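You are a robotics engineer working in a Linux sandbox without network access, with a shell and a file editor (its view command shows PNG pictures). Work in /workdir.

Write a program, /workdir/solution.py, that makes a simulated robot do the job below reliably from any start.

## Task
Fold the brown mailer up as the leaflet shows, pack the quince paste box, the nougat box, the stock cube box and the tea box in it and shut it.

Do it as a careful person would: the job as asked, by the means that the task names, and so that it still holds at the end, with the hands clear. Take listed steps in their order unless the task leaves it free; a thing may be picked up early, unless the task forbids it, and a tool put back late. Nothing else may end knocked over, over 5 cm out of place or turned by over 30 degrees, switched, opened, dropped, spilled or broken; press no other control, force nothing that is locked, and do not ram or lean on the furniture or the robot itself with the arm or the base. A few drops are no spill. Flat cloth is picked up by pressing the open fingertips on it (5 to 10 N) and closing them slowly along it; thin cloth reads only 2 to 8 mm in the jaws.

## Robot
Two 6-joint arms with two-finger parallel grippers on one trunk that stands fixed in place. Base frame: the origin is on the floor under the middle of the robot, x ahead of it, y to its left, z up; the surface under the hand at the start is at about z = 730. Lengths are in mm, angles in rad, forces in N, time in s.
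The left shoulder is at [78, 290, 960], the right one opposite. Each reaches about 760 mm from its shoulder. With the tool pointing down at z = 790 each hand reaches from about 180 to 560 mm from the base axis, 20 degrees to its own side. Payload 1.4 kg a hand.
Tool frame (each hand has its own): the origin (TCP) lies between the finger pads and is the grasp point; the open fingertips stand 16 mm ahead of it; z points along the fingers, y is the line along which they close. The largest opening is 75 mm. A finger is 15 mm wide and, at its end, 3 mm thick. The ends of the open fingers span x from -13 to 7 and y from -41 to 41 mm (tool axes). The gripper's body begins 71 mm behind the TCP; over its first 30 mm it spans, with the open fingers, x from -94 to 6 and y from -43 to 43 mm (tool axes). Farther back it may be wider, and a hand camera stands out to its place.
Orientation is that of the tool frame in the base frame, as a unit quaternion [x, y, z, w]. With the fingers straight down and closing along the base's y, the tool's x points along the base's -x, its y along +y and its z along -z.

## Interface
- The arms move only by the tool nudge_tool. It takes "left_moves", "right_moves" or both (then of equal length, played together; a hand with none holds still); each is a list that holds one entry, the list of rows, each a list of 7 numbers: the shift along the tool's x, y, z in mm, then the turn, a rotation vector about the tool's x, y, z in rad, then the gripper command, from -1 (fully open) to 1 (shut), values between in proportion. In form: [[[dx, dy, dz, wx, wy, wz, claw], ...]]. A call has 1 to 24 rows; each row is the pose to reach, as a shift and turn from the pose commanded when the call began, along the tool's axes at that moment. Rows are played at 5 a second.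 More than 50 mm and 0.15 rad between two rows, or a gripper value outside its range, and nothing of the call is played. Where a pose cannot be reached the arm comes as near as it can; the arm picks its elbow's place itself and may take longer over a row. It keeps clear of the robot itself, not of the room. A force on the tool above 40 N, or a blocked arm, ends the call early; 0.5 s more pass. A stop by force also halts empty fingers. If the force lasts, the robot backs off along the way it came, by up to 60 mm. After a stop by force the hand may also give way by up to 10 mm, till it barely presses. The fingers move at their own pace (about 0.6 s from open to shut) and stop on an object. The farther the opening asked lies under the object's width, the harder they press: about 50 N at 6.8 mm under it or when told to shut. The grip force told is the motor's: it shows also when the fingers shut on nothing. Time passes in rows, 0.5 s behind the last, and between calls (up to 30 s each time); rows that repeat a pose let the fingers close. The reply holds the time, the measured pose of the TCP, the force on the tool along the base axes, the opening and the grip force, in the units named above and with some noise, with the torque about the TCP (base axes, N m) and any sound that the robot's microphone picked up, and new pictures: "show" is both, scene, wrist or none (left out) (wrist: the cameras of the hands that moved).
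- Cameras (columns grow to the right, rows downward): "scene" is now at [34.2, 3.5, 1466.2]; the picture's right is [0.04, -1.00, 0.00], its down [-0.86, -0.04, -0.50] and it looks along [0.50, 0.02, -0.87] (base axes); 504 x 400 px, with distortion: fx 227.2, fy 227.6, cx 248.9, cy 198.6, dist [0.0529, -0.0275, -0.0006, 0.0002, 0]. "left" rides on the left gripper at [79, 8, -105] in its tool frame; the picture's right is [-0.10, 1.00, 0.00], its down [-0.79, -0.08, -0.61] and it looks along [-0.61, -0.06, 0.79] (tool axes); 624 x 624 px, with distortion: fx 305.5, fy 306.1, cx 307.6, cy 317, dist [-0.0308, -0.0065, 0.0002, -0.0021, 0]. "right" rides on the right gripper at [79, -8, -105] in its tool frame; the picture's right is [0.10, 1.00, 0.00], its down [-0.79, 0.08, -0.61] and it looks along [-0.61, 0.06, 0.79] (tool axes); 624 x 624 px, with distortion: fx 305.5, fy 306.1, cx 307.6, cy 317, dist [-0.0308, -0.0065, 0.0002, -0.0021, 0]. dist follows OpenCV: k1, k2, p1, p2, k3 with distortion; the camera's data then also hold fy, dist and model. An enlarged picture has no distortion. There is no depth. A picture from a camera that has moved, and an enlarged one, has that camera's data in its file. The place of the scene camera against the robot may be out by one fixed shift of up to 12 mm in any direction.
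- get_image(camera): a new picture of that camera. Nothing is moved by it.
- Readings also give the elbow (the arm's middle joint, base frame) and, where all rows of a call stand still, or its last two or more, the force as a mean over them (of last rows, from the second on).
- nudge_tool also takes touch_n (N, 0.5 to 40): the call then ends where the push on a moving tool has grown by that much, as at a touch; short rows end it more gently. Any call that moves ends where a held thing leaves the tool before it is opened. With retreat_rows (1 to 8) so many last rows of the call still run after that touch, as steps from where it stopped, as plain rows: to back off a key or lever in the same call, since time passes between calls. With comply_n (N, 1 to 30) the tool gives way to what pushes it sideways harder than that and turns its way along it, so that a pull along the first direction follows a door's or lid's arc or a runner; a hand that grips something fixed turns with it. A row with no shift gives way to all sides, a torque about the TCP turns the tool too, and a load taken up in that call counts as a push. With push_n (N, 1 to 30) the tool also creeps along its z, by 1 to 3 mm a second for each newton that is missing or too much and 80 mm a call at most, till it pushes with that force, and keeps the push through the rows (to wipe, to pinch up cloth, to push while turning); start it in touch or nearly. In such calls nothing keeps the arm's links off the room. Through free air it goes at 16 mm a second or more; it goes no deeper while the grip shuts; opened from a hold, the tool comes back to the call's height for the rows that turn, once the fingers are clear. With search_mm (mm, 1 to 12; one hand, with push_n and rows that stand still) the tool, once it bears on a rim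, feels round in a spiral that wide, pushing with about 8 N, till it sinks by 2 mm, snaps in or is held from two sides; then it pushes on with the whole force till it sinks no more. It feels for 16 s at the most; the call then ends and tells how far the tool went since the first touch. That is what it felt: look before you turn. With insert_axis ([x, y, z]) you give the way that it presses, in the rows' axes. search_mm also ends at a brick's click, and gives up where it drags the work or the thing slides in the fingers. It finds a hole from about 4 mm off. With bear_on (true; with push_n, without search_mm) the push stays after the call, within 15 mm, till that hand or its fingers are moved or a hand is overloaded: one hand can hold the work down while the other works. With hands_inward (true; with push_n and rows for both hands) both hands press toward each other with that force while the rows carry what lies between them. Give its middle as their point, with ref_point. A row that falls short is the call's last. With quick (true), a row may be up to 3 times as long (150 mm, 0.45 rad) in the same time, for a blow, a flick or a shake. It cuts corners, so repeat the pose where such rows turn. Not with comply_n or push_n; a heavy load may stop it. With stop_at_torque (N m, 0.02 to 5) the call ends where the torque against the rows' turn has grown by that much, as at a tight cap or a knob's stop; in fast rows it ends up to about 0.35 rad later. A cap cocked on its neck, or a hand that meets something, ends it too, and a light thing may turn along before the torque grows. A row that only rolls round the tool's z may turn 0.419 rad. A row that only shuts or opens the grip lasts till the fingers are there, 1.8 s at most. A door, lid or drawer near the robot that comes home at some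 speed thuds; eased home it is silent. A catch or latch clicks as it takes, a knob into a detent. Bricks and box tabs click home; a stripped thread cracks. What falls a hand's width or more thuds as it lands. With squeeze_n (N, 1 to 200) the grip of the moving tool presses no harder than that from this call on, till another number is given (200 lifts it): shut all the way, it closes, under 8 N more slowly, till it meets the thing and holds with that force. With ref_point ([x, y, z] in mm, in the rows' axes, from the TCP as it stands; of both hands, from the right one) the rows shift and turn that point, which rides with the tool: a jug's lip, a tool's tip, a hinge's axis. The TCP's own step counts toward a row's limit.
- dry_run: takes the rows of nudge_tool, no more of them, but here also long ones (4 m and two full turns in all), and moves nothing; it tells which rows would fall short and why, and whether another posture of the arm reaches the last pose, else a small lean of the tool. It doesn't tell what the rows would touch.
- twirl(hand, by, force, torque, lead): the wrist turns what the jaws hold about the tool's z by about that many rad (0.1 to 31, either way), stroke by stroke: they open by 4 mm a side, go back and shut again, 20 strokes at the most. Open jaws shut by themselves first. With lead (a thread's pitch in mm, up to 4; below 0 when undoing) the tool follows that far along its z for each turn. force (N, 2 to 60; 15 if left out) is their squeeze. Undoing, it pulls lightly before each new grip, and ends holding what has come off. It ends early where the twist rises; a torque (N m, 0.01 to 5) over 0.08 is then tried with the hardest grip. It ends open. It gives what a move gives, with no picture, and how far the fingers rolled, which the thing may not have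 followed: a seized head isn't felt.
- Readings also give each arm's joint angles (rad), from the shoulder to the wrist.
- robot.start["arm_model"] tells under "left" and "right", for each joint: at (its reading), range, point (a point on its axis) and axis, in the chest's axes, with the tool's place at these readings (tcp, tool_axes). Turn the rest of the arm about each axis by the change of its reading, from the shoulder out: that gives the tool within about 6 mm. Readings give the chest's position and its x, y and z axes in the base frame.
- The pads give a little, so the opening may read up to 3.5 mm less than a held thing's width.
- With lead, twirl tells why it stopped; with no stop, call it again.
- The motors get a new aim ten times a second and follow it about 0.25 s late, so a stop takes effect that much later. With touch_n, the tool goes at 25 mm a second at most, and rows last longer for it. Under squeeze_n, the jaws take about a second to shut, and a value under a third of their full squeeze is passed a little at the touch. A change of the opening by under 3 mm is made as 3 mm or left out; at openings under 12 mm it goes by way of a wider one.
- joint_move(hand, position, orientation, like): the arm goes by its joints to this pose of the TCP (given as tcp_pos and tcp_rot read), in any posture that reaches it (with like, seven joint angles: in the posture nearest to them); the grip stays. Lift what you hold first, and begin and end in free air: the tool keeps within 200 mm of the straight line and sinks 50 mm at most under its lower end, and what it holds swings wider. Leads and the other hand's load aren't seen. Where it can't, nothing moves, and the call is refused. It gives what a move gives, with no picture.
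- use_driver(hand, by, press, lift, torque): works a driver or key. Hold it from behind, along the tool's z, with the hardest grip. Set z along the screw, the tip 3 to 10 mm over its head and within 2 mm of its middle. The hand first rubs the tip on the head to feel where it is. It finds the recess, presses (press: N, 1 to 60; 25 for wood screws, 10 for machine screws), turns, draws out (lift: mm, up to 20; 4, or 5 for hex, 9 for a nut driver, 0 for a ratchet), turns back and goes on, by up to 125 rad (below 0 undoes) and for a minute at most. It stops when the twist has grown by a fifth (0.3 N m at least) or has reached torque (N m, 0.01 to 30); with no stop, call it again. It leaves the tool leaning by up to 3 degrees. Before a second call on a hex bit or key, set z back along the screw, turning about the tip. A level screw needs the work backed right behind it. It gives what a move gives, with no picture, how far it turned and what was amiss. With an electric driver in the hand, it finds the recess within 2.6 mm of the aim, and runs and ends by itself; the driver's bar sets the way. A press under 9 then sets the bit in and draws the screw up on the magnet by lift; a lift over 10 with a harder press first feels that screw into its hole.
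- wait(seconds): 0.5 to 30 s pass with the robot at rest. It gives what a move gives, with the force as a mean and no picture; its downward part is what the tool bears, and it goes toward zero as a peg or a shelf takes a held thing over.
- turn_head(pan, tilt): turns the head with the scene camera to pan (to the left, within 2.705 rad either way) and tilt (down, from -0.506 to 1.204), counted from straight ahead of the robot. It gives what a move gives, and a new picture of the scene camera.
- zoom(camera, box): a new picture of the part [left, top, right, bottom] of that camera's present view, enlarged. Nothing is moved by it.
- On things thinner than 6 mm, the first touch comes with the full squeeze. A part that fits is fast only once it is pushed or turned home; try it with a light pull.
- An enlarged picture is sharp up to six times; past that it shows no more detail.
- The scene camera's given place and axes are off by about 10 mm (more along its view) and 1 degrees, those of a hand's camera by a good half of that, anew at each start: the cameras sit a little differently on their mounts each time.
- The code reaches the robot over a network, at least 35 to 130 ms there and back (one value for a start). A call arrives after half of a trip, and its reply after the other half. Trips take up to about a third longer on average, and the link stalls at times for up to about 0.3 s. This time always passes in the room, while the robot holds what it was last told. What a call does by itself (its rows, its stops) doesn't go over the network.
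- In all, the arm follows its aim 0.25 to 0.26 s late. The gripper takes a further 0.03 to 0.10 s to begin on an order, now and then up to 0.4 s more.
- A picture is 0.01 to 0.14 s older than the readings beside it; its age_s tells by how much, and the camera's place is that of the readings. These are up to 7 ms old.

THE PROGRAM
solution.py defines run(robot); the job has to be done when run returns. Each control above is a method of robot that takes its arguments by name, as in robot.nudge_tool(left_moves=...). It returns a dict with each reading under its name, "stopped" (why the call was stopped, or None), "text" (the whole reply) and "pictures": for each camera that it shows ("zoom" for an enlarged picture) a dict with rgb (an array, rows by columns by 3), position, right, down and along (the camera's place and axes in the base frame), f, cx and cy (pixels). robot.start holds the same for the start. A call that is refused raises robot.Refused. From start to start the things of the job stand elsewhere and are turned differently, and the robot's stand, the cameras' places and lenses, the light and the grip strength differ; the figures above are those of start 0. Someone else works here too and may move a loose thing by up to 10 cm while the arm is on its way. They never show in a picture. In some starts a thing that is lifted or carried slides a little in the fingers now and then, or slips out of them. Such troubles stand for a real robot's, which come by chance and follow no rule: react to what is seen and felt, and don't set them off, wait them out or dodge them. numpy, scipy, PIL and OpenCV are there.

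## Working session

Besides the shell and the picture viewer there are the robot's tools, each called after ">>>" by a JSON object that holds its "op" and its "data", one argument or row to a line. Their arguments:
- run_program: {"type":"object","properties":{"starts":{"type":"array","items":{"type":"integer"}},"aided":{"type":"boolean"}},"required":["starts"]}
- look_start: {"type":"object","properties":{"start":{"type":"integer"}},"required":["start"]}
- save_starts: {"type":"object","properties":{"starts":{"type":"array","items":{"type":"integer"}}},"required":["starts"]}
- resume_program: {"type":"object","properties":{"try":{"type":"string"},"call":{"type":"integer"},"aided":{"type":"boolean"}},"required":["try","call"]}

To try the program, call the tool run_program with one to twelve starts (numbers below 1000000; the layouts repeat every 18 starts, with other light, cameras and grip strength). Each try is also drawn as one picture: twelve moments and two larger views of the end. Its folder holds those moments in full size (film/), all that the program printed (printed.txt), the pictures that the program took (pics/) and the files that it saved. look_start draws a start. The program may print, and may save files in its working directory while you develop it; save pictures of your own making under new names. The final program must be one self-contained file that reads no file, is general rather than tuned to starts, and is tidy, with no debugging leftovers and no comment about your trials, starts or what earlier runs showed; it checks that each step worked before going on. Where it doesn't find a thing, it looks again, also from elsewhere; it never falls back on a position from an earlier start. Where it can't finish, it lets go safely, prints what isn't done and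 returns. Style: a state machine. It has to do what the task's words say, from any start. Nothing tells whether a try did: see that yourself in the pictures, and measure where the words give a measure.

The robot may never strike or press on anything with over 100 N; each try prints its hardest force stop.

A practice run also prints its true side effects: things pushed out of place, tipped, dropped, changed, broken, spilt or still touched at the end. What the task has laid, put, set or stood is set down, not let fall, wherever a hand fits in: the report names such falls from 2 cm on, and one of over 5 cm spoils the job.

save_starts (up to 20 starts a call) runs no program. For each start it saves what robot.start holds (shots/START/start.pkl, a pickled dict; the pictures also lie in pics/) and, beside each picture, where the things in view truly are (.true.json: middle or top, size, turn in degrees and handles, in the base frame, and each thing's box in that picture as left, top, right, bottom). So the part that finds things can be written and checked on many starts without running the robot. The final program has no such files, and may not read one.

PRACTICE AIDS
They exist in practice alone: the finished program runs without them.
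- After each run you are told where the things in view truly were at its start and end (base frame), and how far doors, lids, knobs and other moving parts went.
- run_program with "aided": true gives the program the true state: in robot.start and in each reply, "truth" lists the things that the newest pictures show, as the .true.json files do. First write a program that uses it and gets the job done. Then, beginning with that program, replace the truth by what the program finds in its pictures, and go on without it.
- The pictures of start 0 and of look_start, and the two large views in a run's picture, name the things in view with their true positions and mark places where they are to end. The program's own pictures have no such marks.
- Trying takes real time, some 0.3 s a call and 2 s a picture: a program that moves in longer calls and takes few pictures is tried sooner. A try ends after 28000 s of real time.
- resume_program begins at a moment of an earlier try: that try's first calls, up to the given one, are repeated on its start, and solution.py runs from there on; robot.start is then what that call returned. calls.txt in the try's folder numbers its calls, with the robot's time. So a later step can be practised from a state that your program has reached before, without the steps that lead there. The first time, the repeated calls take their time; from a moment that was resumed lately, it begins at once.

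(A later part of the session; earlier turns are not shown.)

```bash
cd /workdir/dev; cat a_math.py b_arm.py c_rig.py
```

```text
import itertools
import math
import re
from collections import namedtuple

import cv2
import numpy as np
from scipy.ndimage import map_coordinates
from scipy.optimize import least_squares
from scipy.spatial.transform import Rotation

TABLE = 730.0
UP = np.array([0.0, 0.0, 1.0])
DOWN = np.diag([-1.0, 1.0, -1.0])
SIDE = {"left": 1, "right": -1}
OTHER = {"left": "right", "right": "left"}


# ---------------------------------------------------------------- geometry

def unit(v):
    v = np.asarray(v, float)
    return v / np.linalg.norm(v)


def rot(v):
    """Rotation matrix of a rotation vector."""
    return cv2.Rodrigues(np.array(v, float))[0]


def log(R):
    """Rotation vector of a rotation matrix."""
    w = np.array([R[2, 1] - R[1, 2], R[0, 2] - R[2, 0], R[1, 0] - R[0, 1]]) / 2
    s, c = math.sqrt(w @ w), (R[0, 0] + R[1, 1] + R[2, 2] - 1) / 2
    if c < -0.9:
        return Rotation.from_matrix(R).as_rotvec()
    return w if s < 1e-9 else w * (math.atan2(s, c) / s)


def pose(R=None, p=(0, 0, 0)):
    T = np.eye(4)
    if R is not None:
        T[:3, :3] = R
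    T[:3, 3] = p
    return T


def inv(T):
    return pose(T[:3, :3].T, -T[:3, :3].T @ T[:3, 3])


def carry(T, P):
    return np.asarray(P, float) @ T[:3, :3].T + T[:3, 3]


def twist(x):
    return pose(rot(x[3:]), x[:3])


def hinge(point, axis, angle):
    R = rot(axis * angle)
    return pose(R, point - R @ point)


def shifted(T, d):
    return pose(T[:3, :3], T[:3, 3] + d)


def blend(A, B, t):
    return pose(rot(log(B[:3, :3] @ A[:3, :3].T) * t) @ A[:3, :3], A[:3, 3] * (1 - t) + B[:3, 3] * t)


def gap(A, B):
    """Distance and angle between two poses."""
    return np.linalg.norm(A[:3, 3] - B[:3, 3]), np.linalg.norm(log(A[:3, :3].T @ B[:3, :3]))


def axes(z, x=None, y=None):
    """Orientation with this z axis and, as nearly as possible, this x or y axis."""
    z = unit(z)
    if x is None:
        x = np.cross(y, z)
    x = unit(x - z * np.dot(x, z))
    return np.c_[x, np.cross(z, x), z]


def flat_pose(x, y, yaw, z):
    return pose(rot([0, 0, yaw]), (x, y, z))


def yaw_of(T):
    return math.atan2(T[1, 0], T[0, 0])


def wrap(a):
    return (a + math.pi) % (2 * math.pi) - math.pi


def cosd(a):
    return math.cos(math.radians(a))


def sind(a):
    return math.sin(math.radians(a))


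# ---------------------------------------------------------------- one arm

JOINTS = [0, 1, 3, 4, 5, 6]
REST = np.array([0, 0, np.pi / 2, 0, np.pi / 2, 0])
BENT = 0.7                                          # with a straighter elbow the force reads false
WRIST = (-44, 0, -166)                              # in the tool's axes
LINK_MASS = np.array([0.15, 1.47, 0.98, 0.46, 0.35, 0.75])
LINK_CENTRE = np.array([[10, 0, 21], [20, 0, 173], [150, 0, 359], [325, 0, 411], [350, 0, 365], [430, 0, 361.0]])
FLEX = np.radians([0, 0.08, 0, 0.52, 0.9, 0])       # give of each joint under gravity, per N m
STIFFNESS = np.array([80, 80, 80, 10, 10, 10.0])    # of the motors, in N m per rad
FRICTION = np.radians([0.18, 0.55, 0.42, 0.32, 0.42, 0.3])   # how far each joint trails its aim
TRIM = np.array([0.02, 0.02, 0.02, 0.06, 0.06, 0.04])        # the most that is added to it for a shortfall


def read_pose(reply, hand):
    return pose(Rotation.from_quat(reply[hand + "_tcp_rot"]).as_matrix(), reply[hand + "_tcp_pos"])


def camera_pose(picture):
    return pose(np.c_[unit(picture["right"]), unit(picture["down"]), unit(picture["along"])], picture["position"])


class Arm:
    """Kinematics of an arm as its motors read it, and as it truly is once calibrated."""

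    def __init__(self, hand, start):
        self.hand, self.side = hand, SIDE[hand]
        model = start["arm_model"][hand]
        chest = pose(np.array(start["chest axes"]).T.round(), np.round(start["chest position"]))
        at = np.array(model["at"])[JOINTS]
        self.low, self.high = np.array(model["range"])[JOINTS].T
        self.points = carry(chest, np.array(model["point"])[JOINTS])
        self.axes = np.array([unit(a) for a in np.array(model["axis"])[JOINTS]])
        self.tip = chest @ pose(axes(model["tool_axes"][2], x=np.array(model["tool_axes"][0])), model["tcp"])
        links = self.links(2 * REST - at)
        self.points = np.array([carry(L, p) for L, p in zip(links, self.points)])
        self.axes = np.array([(L[:3, :3] @ a).round() for L, a in zip(links, self.axes)])
        self.tip = links[-1] @ self.tip
        self.tip[:3, :3] = self.tip[:3, :3].round()
        self.root = pose(None, self.points[0])
        self.mount = inv(self.nominal(at)) @ camera_pose(start["pictures"][hand])
        self.set_errors(np.zeros(22))
        self.q = at                                 # the joints as wanted
        self.aim = read_pose(start, hand)           # the pose last commanded
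        self.lead = np.zeros(6)                     # the way each joint last went, -1 to 1
        self.force = np.zeros(6)                    # the force and moment that the fingertips are to exert
        self.trim = np.zeros(6)                     # what is added to the joints' aims for a lasting shortfall
        self.sent = at                              # the joints last aimed at, friction aside
        self.opening = float(np.clip(start[hand + "_gripper_width"], 0, 75))
        self.cargo = np.zeros((0, 4))               # balls for a carried box, in the tool's axes

    def set_errors(self, x):
        self.errors = np.array(x)
        self.base = self.root @ twist(x[0:6]) @ inv(self.root)
        self.offset = np.r_[0, x[6:10], 0]
        self.flange = twist(x[10:16])
        self.lens = self.mount @ twist(x[16:22])

    def links(self, q):
        T, out = np.eye(4), []
        for point, axis, angle in zip(self.points, self.axes, q - REST):
            T = T @ hinge(point, axis, angle)
            out.append(T)
        return out

    def nominal(self, q):
        return self.links(q)[-1] @ self.tip

    def sag(self, q):
        L = np.array(self.links(q))
        R, t = L[:, :3, :3], L[:, :3, 3]
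        centre = np.einsum("nij,nj->ni", R, LINK_CENTRE + self.points[0]) + t
        point, axis = np.einsum("nij,nj->ni", R, self.points) + t, np.einsum("nij,nj->ni", R, self.axes)
        weight = LINK_MASS * 9.81e-3
        lever = np.cumsum((centre * weight[:, None])[::-1], 0)[::-1] - point * np.cumsum(weight[::-1])[::-1, None]
        return FLEX * (axis[:, 1] * lever[:, 0] - axis[:, 0] * lever[:, 1])

    def tool(self, q=None):
        q = self.q if q is None else q
        return self.base @ self.nominal(q + self.offset + self.sag(q)) @ self.flange

    def jacobian(self, L, at):
        axis = np.einsum("nij,nj->ni", L[:, :3, :3], self.axes)
        point = np.einsum("nij,nj->ni", L[:, :3, :3], self.points) + L[:, :3, 3]
        return np.cross(axis, at - point).T, axis.T

    def strain(self, q, force):
        """How far the joints have to be aimed past q for the fingertips to exert this force (N) and moment (N mm)."""
        if not force.any():
            return np.zeros(6)
        L = np.array(self.links(q))
        return np.vstack(self.jacobian(L, carry(L[-1] @ self.tip, (0, 0, 16)))).T @ force / 1000 / STIFFNESS

    def descend(self, goal, q, steps=40):
        """Joints that bring the nominal chain to the goal, and the miss in mm."""
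        scale = np.array([1, 1, 1, 200, 200, 200.0])
        for _ in range(steps):
            L = np.array(self.links(q))
            T = L[-1] @ self.tip
            miss = np.r_[goal[:3, 3] - T[:3, 3], log(goal[:3, :3] @ T[:3, :3].T)] * scale
            if np.abs(miss).max() < 0.02:
                break
            J = np.vstack(self.jacobian(L, T[:3, 3])) * scale[:, None]
            step = np.linalg.solve(J.T @ J + 20 * np.eye(6), J.T @ miss)
            q = np.clip(q + step * min(1, 0.4 / np.abs(step).max()), self.low + 0.03, self.high - 0.03)
        return q, np.linalg.norm(miss)

    def solve(self, T, q=None):
        """Joint readings at which the tool truly has the pose T, and the miss in mm."""
        goal = inv(self.base) @ T @ inv(self.flange)
        if q is None:
            wrist = carry(goal, WRIST) - self.points[0]
            turn = -self.side * math.atan2(wrist[1], wrist[0])
            q = np.array([turn, 0.6, 1.5, 0.6, 1.57, 0])
            q[5] = min(np.linspace(-1.8, 1.8, 5), key=lambda r: gap(self.nominal(np.r_[q[:5], r]), goal)[1])
        else:
            q = q + self.offset
        bent, miss = self.descend(goal, q)
        q = bent - self.offset - self.sag(bent - self.offset)
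        return q, miss + 200 * np.abs(q - np.clip(q, self.low + 0.02, self.high - 0.02)).sum()

    def balls(self, q, opening):
        """Balls (x, y, z, radius) that stand for the hand, its camera, the wrist and the forearm."""
        L = [self.base @ T for T in self.links(q + self.offset)]
        tool, w = L[5] @ self.tip @ self.flange, opening / 2
        finger = [(0, 1, 12, 5), (-6, 3, 0, 10), (-14, 6, -18, 14), (-10, 12, -45, 17), (-45, 12, -45, 17), (-78, 13, -56, 16)]
        hand = [(x, s * (y + w), z, r) for x, y, z, r in finger for s in (1, -1)]
        hand += [(x, y, -76, 20) for x in (-10, -44, -78) for y in (-29, 0, 29)]
        hand += [(-44, 0, z, 33) for z in (-105, -135, -170)] + [(x, 0, -105, 8) for x in (5, 25, 45, 62)]
        hand = np.r_[hand, [(79, 8 * self.side, -105, 18)], self.cargo]
        elbow, wrist, knuckle = carry(L[2], self.points[2]), carry(L[2], self.points[3]), self.points[4]
        rest = [(*carry(L[3], knuckle + UP * h), 38) for h in (0, 28)] + [(*wrist, 48)]
        rest += [(*carry(L[3], knuckle + (-40, 0, -10)), 38)] + [(*(wrist + (elbow - wrist) * t), 48) for t in (0.25, 0.5, 0.75)]
        return np.r_[np.c_[carry(tool, hand[:, :3]), hand[:, 3]], rest]

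    def drift(self):
        """How far the wrist lies from where it is read, in a working posture."""
        q = self.solve(pose(DOWN, (380, 100 * self.side, 800)))[0]
        return carry(self.tool(q), WRIST) - carry(self.nominal(q), WRIST)

    def read_joints(self, reply):
        """The joints in a reply, refined by the more finely given poses of the tool and its camera."""
        q = np.array(reply[self.hand + "_joint angles"])[JOINTS]
        T = self.nominal(q)
        T[:3, 3] = reply[self.hand + "_tcp_pos"]
        picture = reply.get("pictures", {}).get(self.hand)
        if picture:
            T[:3, :3] = camera_pose(picture)[:3, :3] @ self.mount[:3, :3].T
        return self.descend(T, q, 3)[0]


# ---------------------------------------------------------------- both arms

class Trouble(Exception):
    """A step did not go as planned."""


def body_room(balls):
    """Clearance of the balls from the plate that carries the arms."""
    outside = np.c_[balls[:, 0] - 160, np.abs(balls[:, 2] - 842) - 12].clip(0)
    return (np.linalg.norm(outside, axis=1) - balls[:, 3]).min()


def room_between(a, b):
    return (np.linalg.norm(a[:, None, :3] - b[None, :, :3], axis=2) - a[:, None, 3] - b[None, :, 3]).min()


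def wrench(force):
    """A force, with or without a moment, as six numbers."""
    return np.r_[force, np.zeros(6 - len(force))]


def row_of(start, aim, opening):
    step = inv(start) @ aim
    return [*step[:3, 3].tolist(), *log(step[:3, :3]).tolist(), 1 - opening / 37.5]


class Frame:
    """Axes in which tool poses and forces are given; with side -1 they are mirrored from right to left."""

    def __init__(self, origin=np.eye(4), side=1):
        self.origin, self.side = origin @ np.diag([side, 1, 1, 1.0]), side

    def pose(self, T):
        return self.origin @ T @ np.diag([1, self.side, 1, 1.0])

    def load(self, force):
        R, force = self.origin[:3, :3], wrench(force)
        return np.r_[R @ force[:3], self.side * R @ force[3:]]


class Track:
    """A motion of one hand under construction: rows of joint readings, finger opening and fingertip force."""

    def __init__(self, arm, frame=Frame()):
        self.arm, self.frame, self.rows = arm, frame, []
        self.q, self.opening, self.force = arm.q, arm.opening, arm.force

    def add(self, q, opening=None, force=None):
        self.q = q
        self.opening = self.opening if opening is None else opening
        self.force = self.force if force is None else force
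        self.rows.append((self.q, self.opening, self.force))
        return self

    def hold(self, rows=1, opening=None):
        for _ in range(rows):
            self.add(self.q, opening)
        return self

    def press(self, force, rows=3):
        """Changes the force evenly, staying in place."""
        for f in np.linspace(self.force, self.frame.load(force), rows + 1)[1:]:
            self.add(self.q, force=f)
        return self

    def line(self, *poses, step=30.0, turn=0.11, opening=None, force=None):
        """Straight lines through the poses; the opening and the force change evenly along the first one."""
        for B in map(self.frame.pose, poses):
            A, first = self.arm.tool(self.q), np.r_[self.opening, self.force]
            last = np.r_[self.opening if opening is None else opening, self.force if force is None else self.frame.load(force)]
            distance, angle = gap(A, B)
            n = max(1, math.ceil(max(distance / step, angle / turn) - 1e-3))
            for i in range(1, n + 1):
                q, miss = self.arm.solve(blend(A, B, i / n), self.q)
                if miss > 3:
                    raise Trouble(f"the {self.arm.hand} hand cannot reach {B[:3, 3].round()}")
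                now = first + (last - first) * i / n
                self.add(q, now[0], now[1:])
        return self

    def swing(self, goal, opening=None):
        """A move joint by joint to a pose or to joint readings."""
        if np.shape(goal) == (4, 4):
            T = self.frame.pose(goal)
            goal, miss = self.arm.solve(T)
            if miss > 3:
                raise Trouble(f"the {self.arm.hand} hand cannot reach {T[:3, 3].round()}")
        first = self.q
        tools = [self.arm.nominal(first + (goal - first) * t) for t in np.linspace(0, 1, 9)]
        pace = max(max(d / 38, a / 0.115) for d, a in (gap(A, B) for A, B in zip(tools, tools[1:])))
        n = max(1, math.ceil(8 * max(pace, np.abs(goal - first).max() / 8 / 0.2)))
        for i in range(1, n + 1):
            self.add(first + (goal - first) * i / n, opening)
        return self


class Rig:
    """Sends tracks to the robot, making up for joint friction, and takes pictures."""

    def __init__(self, robot):
        self.robot, self.reply, self.clicks = robot, robot.start, 0
        self.arms = {hand: Arm(hand, robot.start) for hand in SIDE}
        self.scene = {k: v for k, v in robot.start["pictures"]["scene"].items() if k != "rgb"}
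        self.size = robot.start["pictures"]["scene"]["rgb"].shape[1::-1]
        self.eye, self.white = camera_pose(self.scene), {}      # the table's tint in each hand's camera

    def track(self, hand, frame=Frame()):
        return Track(self.arms[hand], frame)

    def play(self, *tracks, show=None, carrying=False, **options):
        """Plays the tracks together; raises Trouble where a call is stopped or falls short.

        Card that gives way between the fingers stops a call like a dropped thing, and a crease that snaps stops it like
        a blow; then the rows go on."""
        tracks = [t for t in tracks if t.rows]
        sent = {hand: arm.aim for hand, arm in self.arms.items()}
        rows, patience = self.aims(tracks), 8
        while rows:
            part = self.in_steps(sent, rows)
            moves = {hand + "_moves": [[row_of(sent[hand], *row[hand]) for row, _ in part]] for hand in rows[0]}
            rows = rows[part[-1][1]:]
            self.reply = self.robot.nudge_tool(**moves, **options, show=show if show and not rows else "none")
            sent.update({hand: aim for hand, (aim, _) in part[-1][0].items()})
            stopped, text = self.reply["stopped"], self.reply["text"]
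            self.clicks += sum(line.count("click") for line in text.split("\n") if line.startswith("heard"))
            if not stopped and "out of reach" not in text:
                continue
            row = re.search(r"row (\d+)", stopped or "")
            patience -= 9 if carrying or not row else 1 if "held thing" in stopped else 4 if "force" in stopped else 9
            if patience < 0:
                for hand in SIDE if stopped else moves:
                    self.take_over(self.arms[hand.split("_")[0]])
                raise Trouble("a move was cut short: " + (stopped or "a pose was out of reach"))
            sent = {hand: read_pose(self.reply, hand) for hand in SIDE}
            played = [row for row, _ in part]
            nearest = np.argmin([max(gap(sent[hand], aim)[0] for hand, (aim, _) in row.items()) for row in played[:int(row.group(1))]])
            first = min(int(row.group(1)), len(played) - 1) if "held thing" in stopped else nearest
            still = {hand: (arm.aim, arm.opening) for hand, arm in self.arms.items()}
            rows = [{**still, **row} for row in played[first:] + rows]
        return self.reply

    @staticmethod
    def in_steps(sent, rows):
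        """The first rows cut into steps that a row may take, each with the number of rows done by it."""
        part, before = [], sent
        for done, row in enumerate(rows):
            n = math.ceil(max(max(d / 48, a / 0.143, 1) for d, a in (gap(before[hand], row[hand][0]) for hand in row)))
            part += [({hand: (blend(before[hand], aim, j / n), w) for hand, (aim, w) in row.items()}, done + (j == n))
                     for j in range(1, n + 1)]
            before = {hand: aim for hand, (aim, _) in row.items()}
        return part[:24]

    @staticmethod
    def aims(tracks):
        """Row by row, the pose and opening to command for each hand."""
        rows = []
        for i in range(max((len(t.rows) for t in tracks), default=0)):
            for track in tracks:
                arm = track.arm
                arm.q, arm.opening, arm.force = track.rows[min(i, len(track.rows) - 1)]
                q = arm.q + arm.strain(arm.q, arm.force) + arm.trim
                arm.lead = np.clip(arm.lead + (q - arm.sent) / (0.5 * FRICTION), -1, 1)
                arm.sent, arm.aim = q, arm.nominal(q + FRICTION * arm.lead)
            rows.append({t.arm.hand: (t.arm.aim, t.arm.opening) for t in tracks})
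        return rows

    def take_over(self, arm):
        """Goes on from where the arm reads to be."""
        arm.q, arm.aim = arm.read_joints(self.reply), read_pose(self.reply, arm.hand)
        arm.sent, arm.lead, arm.force, arm.trim = arm.q, np.zeros(6), np.zeros(6), np.zeros(6)

    def correct(self, hand, gain=0.7):
        """From the next row on, aims the joints past their goals by a share of what they last fell short."""
        arm = self.arms[hand]
        arm.trim = np.clip(arm.trim + gain * (arm.q - arm.read_joints(self.reply)), -TRIM, TRIM)

    def where(self, hand):
        """The true pose of the tool by the last readings."""
        arm = self.arms[hand]
        return arm.tool(arm.read_joints(self.reply))

    def width(self, hand):
        return self.reply[hand + "_gripper_width"]

    def lag(self, hand):
        """How far the tool is from where it is wanted."""
        return self.where(hand)[:3, 3] - self.arms[hand].tool()[:3, 3]

    def look(self, points, margin=20.0):
        """An enlarged scene picture that holds these points."""
        corners = np.concatenate([np.reshape(points, (-1, 3)) + d for d in np.r_[np.eye(3), -np.eye(3)] * margin])
        xy = project(self.scene, self.eye, corners)
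        size = np.array(self.size, float)
        half = size / 2 * np.clip((np.ptp(xy, axis=0) / size).max(), 1 / 6, 1)
        middle = np.clip((xy.min(0) + xy.max(0)) / 2, half, size - half)
        box = np.r_[middle - half, middle + half].round().astype(int).tolist()
        balls = np.concatenate([arm.balls(arm.q, arm.opening) for arm in self.arms.values()])
        return View(self.robot.zoom(camera="scene", box=box)["pictures"]["zoom"], self.eye, balls)

    def hand_view(self, hand):
        """The picture of that hand's camera in the last reply."""
        arm = self.arms[hand]
        view = View(self.reply["pictures"][hand], self.where(hand) @ arm.lens, white=self.white.get(hand))
        view.joints = arm.read_joints(self.reply)
        return view
```

```bash
cd /workdir/dev; cat d_view.py e_blank.py e_room.py f_cal.py f_boxes.py g_table.py
```

```text
# ---------------------------------------------------------------- pictures

TINTS = {"card": (0.20, 0.305), "quince paste box": (0.56, 0.07), "nougat box": (-0.19, -0.26),
         "stock cube box": (0.18, 1.0), "tea box": (-0.29, 0.29)}   # log red/green, log green/blue against the table


def project(lens, camera, P):
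    X = (np.asarray(P, float) - camera[:3, 3]) @ camera[:3, :3]
    z = np.maximum(X[..., 2], 5)
    x, y = X[..., 0] / z, X[..., 1] / z
    if lens.get("dist") is not None:
        k1, k2, p1, p2, k3 = lens["dist"]
        r = np.minimum(x * x + y * y, 2.5)
        g = 1 + r * (k1 + r * (k2 + r * k3))
        x, y = x * g + 2 * p1 * x * y + p2 * (r + 2 * x * x), y * g + p1 * (r + 2 * y * y) + 2 * p2 * x * y
    return np.stack([x * lens["f"] + lens["cx"], y * lens.get("fy", lens["f"]) + lens["cy"]], -1)


def sample(image, xy):
    return map_coordinates(image, [xy[..., 1], xy[..., 0]], order=1, mode="nearest")


class View:
    """A picture with the true pose of its camera."""

    def __init__(self, picture, camera, balls=np.zeros((0, 4)), white=None):
        self.lens = {k: picture[k] for k in ("f", "fy", "cx", "cy", "dist") if k in picture}
        self.rgb, self.camera, self.balls = picture["rgb"], camera, balls
        self.height, self.width = self.rgb.shape[:2]
        smooth = cv2.GaussianBlur(self.rgb.astype("f4"), (0, 0), 0.7)
        self.grey, self.warmth = smooth.mean(2), smooth[..., 0] - smooth[..., 2]
        logs = np.log(smooth + 4)
        self.chroma = logs[..., :2] - logs[..., 1:]
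        self.white = white

    def project(self, P, camera=None):
        return project(self.lens, self.camera if camera is None else camera, P)

    def inside(self, xy, border=3):
        x, y = xy[..., 0], xy[..., 1]
        return (x > border) & (x < self.width - 1 - border) & (y > border) & (y < self.height - 1 - border)

    def in_sight(self, P):
        """Which of the points are neither behind an arm or the arms' plate nor seen close beside them."""
        eye = self.camera[:3, 3]
        rays, to = P - eye, self.balls[:, :3] - eye
        rays /= np.linalg.norm(rays, axis=1)[:, None]
        past_plate = (eye[0] + rays[:, 0] * (854 - eye[2]) / rays[:, 2] > 180) | (eye[0] > 180)
        return ((to * to).sum(1) - (rays @ to.T) ** 2 > (self.balls[:, 3] + 5) ** 2).all(1) & past_plate

    def balance(self):
        """The tint of the table: that of the least warm of the not too dark pixels round the picture's middle."""
        if self.white is None:
            around = self.grey > 0.6 * np.median(self.grey)
            around[self.height // 5:-self.height // 5, self.width // 5:-self.width // 5] = False
            chroma = self.chroma[::3, ::3][around[::3, ::3]]
            chroma = chroma[chroma.sum(1) < np.percentile(chroma.sum(1), 18) + 0.22]
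            self.white = np.median(chroma, 0)
        return self.white

    def likeness(self, name):
        """Per pixel, 1 for the tint of this thing and 0 for colourless or other tints."""
        tint, chroma = np.array(TINTS[name], "f4"), self.chroma - self.balance()
        size = np.linalg.norm(tint)
        along = chroma @ tint / size ** 2
        across = np.abs(chroma[..., 0] * tint[1] - chroma[..., 1] * tint[0]) / size
        if name == "card":
            fits = np.clip((2.1 - along) / 0.3, 0, 1) * np.clip((0.144 - across) / 0.05, 0, 1)
        else:
            fits = np.clip((0.1 + 0.15 * size * along - across) / 0.05, 0, 1)
        return (np.clip((along - 0.35) / 0.3, 0, 1) * fits).astype("f4")

    def from_above(self, image, x, y, z, yaw=0.0):
        """The image laid on a level plane; rows follow x and columns y, both turned by yaw."""
        X, Y = np.meshgrid(x, y, indexing="ij")
        xy = self.project(np.stack([X, Y, np.full(X.shape, z)], -1) @ rot([0, 0, yaw]).T).astype("f4")
        return cv2.remap(image, xy[..., 0], xy[..., 1], cv2.INTER_LINEAR)


# ---------------------------------------------------------------- the mailer

HALF = 1.4                                          # half the thickness of the card


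def mirror(points, u=1, v=1):
    return [(a * u, b * v) for a, b in points]


def make_panels():
    """name: (parent, point on the crease, crease axis, outline), with u to the right and v toward the lid.

    The crease between base and back wall stays on the table, and the angles of both are counted from the table."""
    ear = [(95, 59.5), (143.5, 59.5), (147.2, 63.2), (147.2, 95.2), (122.3, 109.3), (95, 110.8)]
    wing = [(87.5, 116.5), (95.5, 117.8), (103.3, 121.5), (109.8, 126.8), (119.5, 137.4), (127.5, 149),
            (135.2, 163.6), (135.2, 200.5), (87.5, 216.8)]
    tuck = [(82.5, 223.3), (82.5, 253), (81.2, 260.5), (75.2, 269), (68.4, 273), (60, 274.6)]
    front = [(95, -56.5), (95, -112.9), (10.8, -112.9), (8.8, -106.8), (4, -102.5)]
    outer = [(98.2, 56.5), (104, 57.9), (155.4, 57.9)]
    top = [(155.4, 53.6), (162.2, 53.6)]
    inner = [(162.2, 53.6), (217, 50.6), (217, 40.3), (219.9, 38), (219.9, 20.5), (217, 18.3)]
    panels = {
        "base": (None, (0, 56.5), (-1, 0), [(-98.2, -56.5), (98.2, -56.5), (98.2, 56.5), (-98.2, 56.5)]),
        "front": ("base", (0, -56.5), (-1, 0), front + mirror(front, -1)[::-1]),
        "back": (None, (0, 56.5), (1, 0), [(-95, 56.5), (95, 56.5), (95, 113.8), (-95, 113.8)]),
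        "lid": ("back", (0, 113.8), (1, 0), [(-87.5, 113.8), (87.5, 113.8), (87.5, 223.3), (-87.5, 223.3)]),
        "tuck": ("lid", (0, 223.3), (1, 0), tuck + mirror(tuck, -1)[::-1])}
    for hand, side in SIDE.items():
        s = -side
        panels[hand + " front ear"] = ("front", (95 * s, 0), (0, -s), mirror(ear, s, -1))
        panels[hand + " back ear"] = ("back", (95 * s, 0), (0, -s), mirror(ear, s))
        panels[hand + " wing"] = ("lid", (87.1 * s, 0), (0, -s), mirror(wing, s))
        parent = "base"
        for name, half in ((" outer", outer), (" top", top), (" inner", inner)):
            panels[hand + name] = (parent, (half[0][0] * s, 0), (0, -s), mirror(half, s) + mirror(half, s, -1)[::-1])
            parent = hand + name
    return panels


PANELS = make_panels()


def panel_poses(base, angles):
    """For each panel, the transform from the flat blank to the room; angles in degrees."""
    poses, base = {}, shifted(base, -113 * sind(min(angles.get("base", 0), 0)) * UP)      # tipped forward, it rests on its front
    for name, (parent, point, axis, _) in PANELS.items():
        poses[name] = poses.get(parent, base)
        if angles.get(name):
            poses[name] = poses[name] @ hinge(np.r_[point, 0.0], np.r_[axis, 0.0], math.radians(angles[name]))
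    return poses


def make_edges():
    """Points along the edges of both faces of all panels: the panel's number, the point and the edge's direction."""
    found = []
    for k, (_, _, _, outline) in enumerate(PANELS.values()):
        for a, b in zip(np.array(outline, float), np.roll(outline, -1, 0)):
            length = np.linalg.norm(b - a)
            t, count = (b - a) / length, int(length / 4) * (length >= 5)
            found += [(k, *a + t * (1.5 + (i + 0.5) / count * (length - 3)), w, *t, 0) for i in range(count) for w in (HALF, -HALF)]
    found = np.array(found)
    return found[:, 0].astype(int), found[:, 1:4], found[:, 4:]


EDGE_PANEL, EDGE_POINT, EDGE_WAY = make_edges()
BLANK_MIDDLE = np.array([0.0, 60.0])


def edge_points(poses, chosen=slice(None), along=0.0):
    T = np.array(list(poses.values()))[EDGE_PANEL[chosen]]
    return np.einsum("nij,nj->ni", T[:, :3, :3], EDGE_POINT[chosen] + along * EDGE_WAY[chosen]) + T[:, :3, 3]


def draw_mailer(view, camera, poses):
    """Where the mailer would show in the picture: a mask of twice the picture's size."""
    mask = np.zeros((2 * view.height, 2 * view.width), "u1")
    for name, T in poses.items():
        outline = np.array(PANELS[name][3], float)
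        faces = [view.project(carry(T, np.c_[outline, np.full(len(outline), w)]), camera) for w in (HALF, -HALF)]
        a, b = [((2 * face + 0.5).clip(-4000, 4000) * 8).round().astype("i4") for face in faces]
        for shape in [a, b, *np.stack([a, b, np.roll(b, 1, 0), np.roll(a, 1, 0)], 1)]:
            cv2.fillPoly(mask, [shape], 1, shift=3)
    return mask


def covered(mask, xy):
    x, y = np.moveaxis((2 * xy + 0.5).round().astype(int), -1, 0)
    return mask[y.clip(0, len(mask) - 1), x.clip(0, mask.shape[1] - 1)] > 0


def expected_rim(view, camera, poses):
    """The edge points that should stand out against the room: their numbers, pixels and outward directions."""
    P = edge_points(poses)
    at = view.project(P, camera)
    t = view.project(edge_points(poses, along=1.0), camera) - at
    n = np.c_[t[:, 1], -t[:, 0]] / (np.linalg.norm(t, axis=1)[:, None] + 1e-9)
    mask = draw_mailer(view, camera, poses)
    n[covered(mask, at + 4 * n)] *= -1
    good = ~np.any([covered(mask, at + d * n) for d in (1.2, 3, 6, 9)], 0) & covered(mask, at - 3 * n)
    twin = np.arange(len(at)) ^ 1
    good &= ~(good[twin] & (((at[twin] - at) * n).sum(1) > 0))
    good &= view.inside(at) & ((P - camera[:3, 3]) @ camera[:3, 2] > 20) & view.in_sight(P)
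    return np.flatnonzero(good), at[good], n[good]


def find_rim(view, camera, poses, reach):
    """Where the mailer's rim shows within reach pixels of its expected place, and how many points were looked for."""
    chosen, at, n = expected_rim(view, camera, poses)
    s = np.arange(-reach - 3, reach + 3.01, 0.5)
    profile = sample(view.warmth, at[:, None] + s[None, :, None] * n[:, None])
    fall, s = profile[:, :-4] - profile[:, 4:], s[2:-2]
    k = np.argmax((fall * (1 - 0.3 * (s / (reach + 2)) ** 2))[:, 4:-4], 1) + 4
    i, around = np.arange(len(at)), np.arange(-4, 5)
    weight = np.clip(fall[i[:, None], k[:, None] + around] - 0.4 * fall[i, k][:, None], 1e-6, None)
    edge = at + (s[k] + (weight * around * 0.5).sum(1) / weight.sum(1))[:, None] * n
    card, beside = sample(view.grey, edge - 3 * n), sample(view.grey, edge + 3 * n)
    good = view.inside(edge) & (fall[i, k] > 0.1 * card + 3) & (beside > 0.55 * card)
    return (chosen[good], edge[good], n[good]), len(chosen)


def rim_misses(view, camera, poses, rim):
    chosen, edge, n = rim
    return ((view.project(edge_points(poses, chosen), camera) - edge) * n).sum(1)


def fit_rim(view, model, spread, reaches):
    """Fits model(x) -> (camera, panel poses) to the rim, x being expected within spread of zero.

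    Gives x, the rim found and its share of the rim looked for."""
    x = np.zeros(len(spread))
    for reach in reaches:
        rim, wanted = find_rim(view, *model(x), reach)
        if len(rim[0]) < 25:
            return x, tuple(part[:0] for part in rim), 0.0
        x = least_squares(lambda x: np.r_[rim_misses(view, *model(x), rim), x / spread * reach / 8], x,
                          loss="cauchy", f_scale=reach / 6, x_scale=spread, max_nfev=12).x
    good = np.abs(rim_misses(view, *model(x), rim)) < 1.2
    return x, tuple(part[good] for part in rim), good.sum() / wanted


def blank_mask(points_per_mm, centre, size, yaw=0.0):
    """The flat blank turned by yaw about a point of it that lies mid-picture; rows follow x."""
    mask = np.zeros((size, size), "u1")
    for _, _, _, outline in PANELS.values():
        xy = (np.array(outline) - centre) @ rot([0, 0, yaw])[:2, :2].T * points_per_mm + size // 2
        cv2.fillPoly(mask, [xy[:, ::-1].round().astype("i4")], 1)
    return mask


def spot_blank(view):
    """The rough pose of the flat blank, searched for over the whole table, and how well it matches."""
    x, y = np.arange(-200, 1100, 5.0), np.arange(-900, 900, 5.0)
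    card = view.from_above(view.likeness("card"), x, y, TABLE + 2 * HALF)
    best = (-1e9,)
    for yaw in np.radians(np.arange(0, 360, 4)):
        mask = blank_mask(0.2, BLANK_MIDDLE, 111, yaw)
        pattern = (2.0 * mask - cv2.dilate(mask, np.ones((11, 11), "u1"))).astype("f4")
        _, score, _, (j, i) = cv2.minMaxLoc(cv2.matchTemplate(card, pattern, cv2.TM_CCORR))
        best = max(best, (score / mask.sum(), x[i + 55], y[j + 55], yaw))
    return flat_pose(*best[1:], TABLE + HALF) @ pose(None, (*-BLANK_MIDDLE, 0)), best[0]


def moved(base, x):
    return base @ flat_pose(*x, 0)


def fit_mailer(view, base, angles, loose=(), reaches=(14, 8, 4, 3)):
    """The exact pose of the mailer near this one, with the angles of the loose panels, and the share of its rim seen."""
    def state(x):
        return moved(base, x[:3]), {**angles, **{name: angles.get(name, 0) + d for name, d in zip(loose, x[3:])}}

    x, _, share = fit_rim(view, lambda x: (view.camera, panel_poses(*state(x))), np.r_[30, 30, 0.2, [10] * len(loose)], reaches)
    return *state(x), share


def spot_mailer(view, base, angles):
    """The rough pose of the partly folded mailer within about 130 mm and 40 degrees of this one."""
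    card = cv2.resize(view.likeness("card"), None, fx=0.25, fy=0.25, interpolation=cv2.INTER_AREA)
    for turns, reach in ((np.arange(-40, 41, 8), 130), (np.arange(-8, 9, 2), 30)):
        middle = edge_points(panel_poses(base, angles)).mean(0)
        scale = (view.project(middle + np.eye(3)[:2]) - view.project(middle)).T / 4      # pixels per mm along x and y
        border, best = int(reach * np.abs(scale).max()) + 1, (-np.inf,)
        padded = cv2.copyMakeBorder(card, *[border] * 4, cv2.BORDER_CONSTANT, value=0)
        for turn in turns:
            turned = hinge(middle, UP, math.radians(turn)) @ base
            mask = draw_mailer(view, view.camera, panel_poses(turned, angles)).astype("f4")
            mask = cv2.resize(mask, card.shape[::-1], interpolation=cv2.INTER_AREA)
            pattern = 2 * mask - cv2.dilate(mask, np.ones((9, 9), "u1"))
            _, score, _, at = cv2.minMaxLoc(cv2.matchTemplate(padded, pattern, cv2.TM_CCORR))
            best = max(best, (score / (mask.sum() + 1), turn, at, turned), key=lambda found: found[0])
        base = shifted(best[3], np.r_[np.linalg.solve(scale, np.subtract(best[2], border)), 0])
    return base


def card_shown(view, base, angles, name, trial):
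    """The share of card in that part of the picture where the panel would show only at the trial angle."""
    now, then = (draw_mailer(view, view.camera, panel_poses(base, a))[::2, ::2] for a in (angles, {**angles, name: trial}))
    only = (then > 0) & (cv2.dilate(now, np.ones((9, 9), "u1")) == 0)
    return view.likeness("card")[only].mean() if only.sum() > 30 else 0.0


def room_to_panels(balls, poses):
    """The clearance of the balls from the mailer."""
    room = np.inf
    for name, T in poses.items():
        P, a = carry(inv(T), balls[:, :3]), np.array(PANELS[name][3], float)
        edge, to = np.roll(a, -1, 0) - a, P[:, None, :2] - a
        along = np.clip((to * edge).sum(2) / (edge * edge).sum(1), 0, 1)
        beside = np.linalg.norm(to - along[..., None] * edge, axis=2).min(1)
        turn = edge[:, 0] * to[..., 1] - edge[:, 1] * to[..., 0]
        crossing = ((to[..., 1] >= 0) != (to[..., 1] >= edge[:, 1])) & (turn * edge[:, 1] > 0)
        beside[crossing.sum(1) % 2 == 1] = 0
        room = min(room, (np.hypot(beside, P[:, 2]) - balls[:, 3]).min() - HALF)
    return room


def corners(base, angles):
    """The corners of all panels."""
    return np.concatenate([carry(T, [(u, v, 0) for u, v in PANELS[name][3]]) for name, T in panel_poses(base, angles).items()])


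def standing(x, y, turn):
    """The pose of the mailer with its base at x, y and its lid turned from straight ahead by so many degrees."""
    return flat_pose(x, y, math.radians(turn - 90), TABLE + HALF)


# ---------------------------------------------------------------- calibration on the flat blank

ERROR_SPREAD = np.r_[15, 15, 8, np.radians([0.7, 1.2, 1.2]), np.radians([1.5, 1.5, 3, 1.5]),
                     2, 2, 2, np.radians([0.7, 0.7, 2.5]), 5, 5, 9, np.radians([0.5, 0.5, 0.5])]
OPEN_TIPS = np.array([[5.0, -38.8, 16.0], [5.0, 38.8, 16.0]])


def settle_eye(view, base):
    """The scene camera's pose and the blank's that agree with the picture and with the table's height."""
    spread = np.r_[8, 8, 14, np.radians([0.8, 0.8, 0.8]), 60, 60, 0.5]
    x, _, share = fit_rim(view, lambda x: (view.camera @ twist(x[:6]), panel_poses(moved(base, x[6:]), {})), spread, (16, 10, 6, 4, 3, 3))
    return view.camera @ twist(x[:6]), moved(base, x[6:]), share


def find_tips(arm, views):
    """The pixels of the two open fingertips, which stay dark in all of a hand's pictures."""
    brightest = np.max([v.grey for v in views], 0)
    tips = []
    for guess in project(views[0].lens, arm.mount, OPEN_TIPS):
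        x, y = (guess - 25).round().astype(int)
        window = cv2.resize(brightest[y:y + 50, x:x + 50], None, fx=4, fy=4, interpolation=cv2.INTER_CUBIC)
        dark = np.percentile(window, 5)
        _, labels, stats, _ = cv2.connectedComponentsWithStats((window < dark + 0.35 * (np.median(window) - dark)).astype("u1"))
        rows, columns = np.nonzero(labels == 1 + np.argmax(stats[1:, cv2.CC_STAT_AREA]))
        top = rows < rows.min() + 8
        tips.append(np.array([x, y]) + (np.array([columns[top].mean(), rows.min()]) + 0.5) / 4 - 0.5)
    return np.array(tips)


def calibrate(arm, views):
    """Fits the arm's errors to hand pictures of the flat blank; each view has its joints and the blank's pose."""
    tips, used = find_tips(arm, views), []

    def misses(x):
        arm.set_errors(x)
        parts = [rim_misses(v, arm.tool(v.joints) @ arm.lens, v.poses, v.rim) * 6 / math.sqrt(len(v.rim[0])) for v in used]
        tip_miss = project(views[0].lens, arm.lens, OPEN_TIPS) - tips
        return np.concatenate([*parts, tip_miss.ravel() * 3, x / ERROR_SPREAD])

    spread = np.r_[15, 15, 15, 0.06, 0.06, 0.06]
    for _ in range(2):
        for view in views:
            if view in used:
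                continue
            camera = arm.tool(view.joints) @ arm.lens
            reaches = (20, 12, 8, 4, 3) if len(used) > 1 else (50, 35, 25, 15, 8, 4, 3)
            view.rim = fit_rim(view, lambda x: (camera @ twist(x), view.poses), spread, reaches)[1]
            if len(view.rim[0]) > 90:
                used.append(view)
                arm.set_errors(least_squares(misses, arm.errors, x_scale=ERROR_SPREAD, max_nfev=6).x)
    worst = max((np.std(rim_misses(v, arm.tool(v.joints) @ arm.lens, v.poses, v.rim)) for v in used), default=9)
    return len(used), worst



# ---------------------------------------------------------------- the small boxes

BOXES = {"quince paste box": (80, 52, 19), "tea box": (72, 54, 19), "nougat box": (110, 36, 18), "stock cube box": (74, 50, 18)}


def spot_box(view, name):
    """Roughly where a box of that colour lies, or None."""
    x, y = np.arange(100, 900, 4.0), np.arange(-700, 700, 4.0)
    share = cv2.blur(view.from_above(view.likeness(name), x, y, TABLE + 12), (9, 9))
    _, best, _, (j, i) = cv2.minMaxLoc(share)
    return np.array([x[i], y[j], TABLE]) if best > 0.3 else None


def fit_box(view, name, near):
    """The pose of the middle of the box that lies flat on the level of this point, close to it, or None."""
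    length, width, height = BOXES[name]
    x, y, top = near[0] + np.arange(-110, 110.0), near[1] + np.arange(-110, 110.0), near[2] + height
    mask = (view.from_above(view.likeness(name), x, y, top) > 0.5).astype("u1")
    mask = cv2.morphologyEx(cv2.morphologyEx(mask, cv2.MORPH_OPEN, np.ones((3, 3))), cv2.MORPH_CLOSE, np.ones((11, 11)))
    outlines = cv2.findContours(mask, cv2.RETR_EXTERNAL, cv2.CHAIN_APPROX_SIMPLE)[0]
    if not outlines:
        return None
    hull = np.concatenate([c for c in outlines if cv2.contourArea(c) > 0.2 * max(map(cv2.contourArea, outlines))] or outlines)
    hull = cv2.convexHull(hull)[:, 0, ::-1] + np.array([x[0], y[0]])
    eye, ways = view.camera[:3, 3], np.array([(cosd(a), sind(a)) for a in range(0, 360, 6)]).T
    shrink = (eye[2] - top) / (eye[2] - near[2])                 # the box's foot shows this much nearer to the camera
    rim = np.array([(1, 1), (1, -1), (-1, -1), (-1, 1)]) * (length / 2 - 2, width / 2 - 2)

    def misses(x):
        """By how much the box at x reaches farther than the patch of colour, in each direction."""
        lid = rim @ rot([0, 0, x[2]])[:2, :2].T + x[:2]
        return (np.r_[lid, eye[:2] + (lid - eye[:2]) * shrink] @ ways).max(0) + x[3] - (hull @ ways).max(0)

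    fits = [least_squares(misses, [*(hull.min(0) + hull.max(0)) / 2, yaw, 1.5], loss="cauchy", x_scale=(1, 1, 0.03, 1), max_nfev=30,
                          bounds=([-np.inf] * 3 + [-1.5], [np.inf] * 3 + [4])) for yaw in np.radians(np.arange(0, 180, 30))]
    best = min(fits, key=lambda fit: fit.cost)
    if np.percentile(np.abs(best.fun), 70) > 2:
        return None
    return flat_pose(*best.x[:3], near[2] + height / 2)


def box_balls(name, box):
    """Balls that stand for a box."""
    length, width, height = BOXES[name]
    points = [(x, y, 0) for x in np.linspace(9 - length / 2, length / 2 - 9, 5) for y in np.linspace(9 - width / 2, width / 2 - 9, 3)]
    return np.c_[carry(box, points), np.full(len(points), height / 2 + 2)]


def box_shown(view, name, box):
    """The share of the box's top that has its colour in the picture, if it has this pose."""
    length, width, height = BOXES[name]
    top = [(x, y, height / 2) for x in np.linspace(-0.4, 0.4, 12) * length for y in np.linspace(-0.4, 0.4, 8) * width]
    mask = cv2.morphologyEx(view.likeness(name), cv2.MORPH_CLOSE, np.ones((11, 11)))
    return sample(mask, view.project(carry(box, top))).mean()


def like(box, other):
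    """Of the two poses of a box that look the same, the one nearer to the other."""
    return box if box[:3, 0] @ other[:3, 0] > 0 else box @ flat_pose(0, 0, math.pi, 0)


# ---------------------------------------------------------------- the table

HIDDEN = 215.0                                      # the robot's own plate hides the table up to here


class Table:
    """The table's near and side edges as far as they show, and the foot of the leaflet that stands on it."""

    def __init__(self, view):
        x, y = np.arange(100, 900, 4.0), np.arange(-800, 800, 4.0)
        light = cv2.GaussianBlur(np.log(view.grey + 10), (0, 0), 0.5)
        coloured = np.max([view.likeness(name) for name in BOXES], 0)
        best = (-1,)
        for yaw in np.radians(np.arange(-15, 15.1, 0.5)):
            plan = view.from_above(light, x, y, TABLE, yaw)
            outward, sideways = np.gradient(plan)
            across = (outward < -0.022)[:, np.abs(y) < 480].mean(1)         # the floor is brighter than the table
            along = (np.abs(sideways) > 0.022)[(x > 420) & (x < 800)].mean(0)
            score = across[x < 380].max() + along[y > 440].max() + along[y < -440].max()
            best = max(best, (score, yaw, across, along, plan), key=lambda found: found[0])
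        _, yaw, across, along, plan = best
        self.turn = rot([0, 0, yaw])[:2, :2]
        self.near = x[(x < 380) & (across > 0.45)].max(initial=HIDDEN)
        self.left = y[(y > 440) & (along > 0.45)].min(initial=y[-1])
        self.right = y[(y < -440) & (along > 0.45)].max(initial=y[0])
        level = np.median(plan[(x > 400) & (x < 620)][:, np.abs(y) < 480][:, ::2])
        card, other = (view.from_above(mask, x, y, TABLE, yaw) for mask in (view.likeness("card"), coloured))
        things = cv2.dilate((other > 0.5).astype("u1"), np.ones((9, 9))) | (card > 0.6)
        bright = (plan > level + 0.22) & (things == 0) & (x > 450)[:, None] & (y < self.left - 40) & (y > self.right + 40)
        bright = cv2.morphologyEx(bright.astype("u1"), cv2.MORPH_OPEN, np.ones((1, 7))) > 0
        self.foot = np.c_[x[bright.argmax(0)], y][bright.any(0)] @ self.turn.T

    def within(self, points):
        """How far the points all lie inside the table's edges."""
        x, y = (np.reshape(points, (-1, np.shape(points)[-1]))[:, :2] @ self.turn).T
        return min(x.min() - self.near, self.left - y.max(), y.min() - self.right)

    def before_leaflet(self, points, radius=0.0):
        """How far the points, or balls about them, all keep in front of the leaflet, which leans back."""
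        points = np.reshape(points, (-1, np.shape(points)[-1]))
        lean = 0.3 * (points[:, 2] - TABLE).clip(0, 250)
        to = self.foot - (points[:, :2] - lean[:, None] * (1, 0))[:, None]
        behind = np.where(np.abs(to[..., 1]) < 4, to[..., 0], np.abs(to[..., 1]))
        return (np.where(to[..., 0] > 0, np.linalg.norm(to, axis=2), behind).min(1, initial=500) - radius).min()
```

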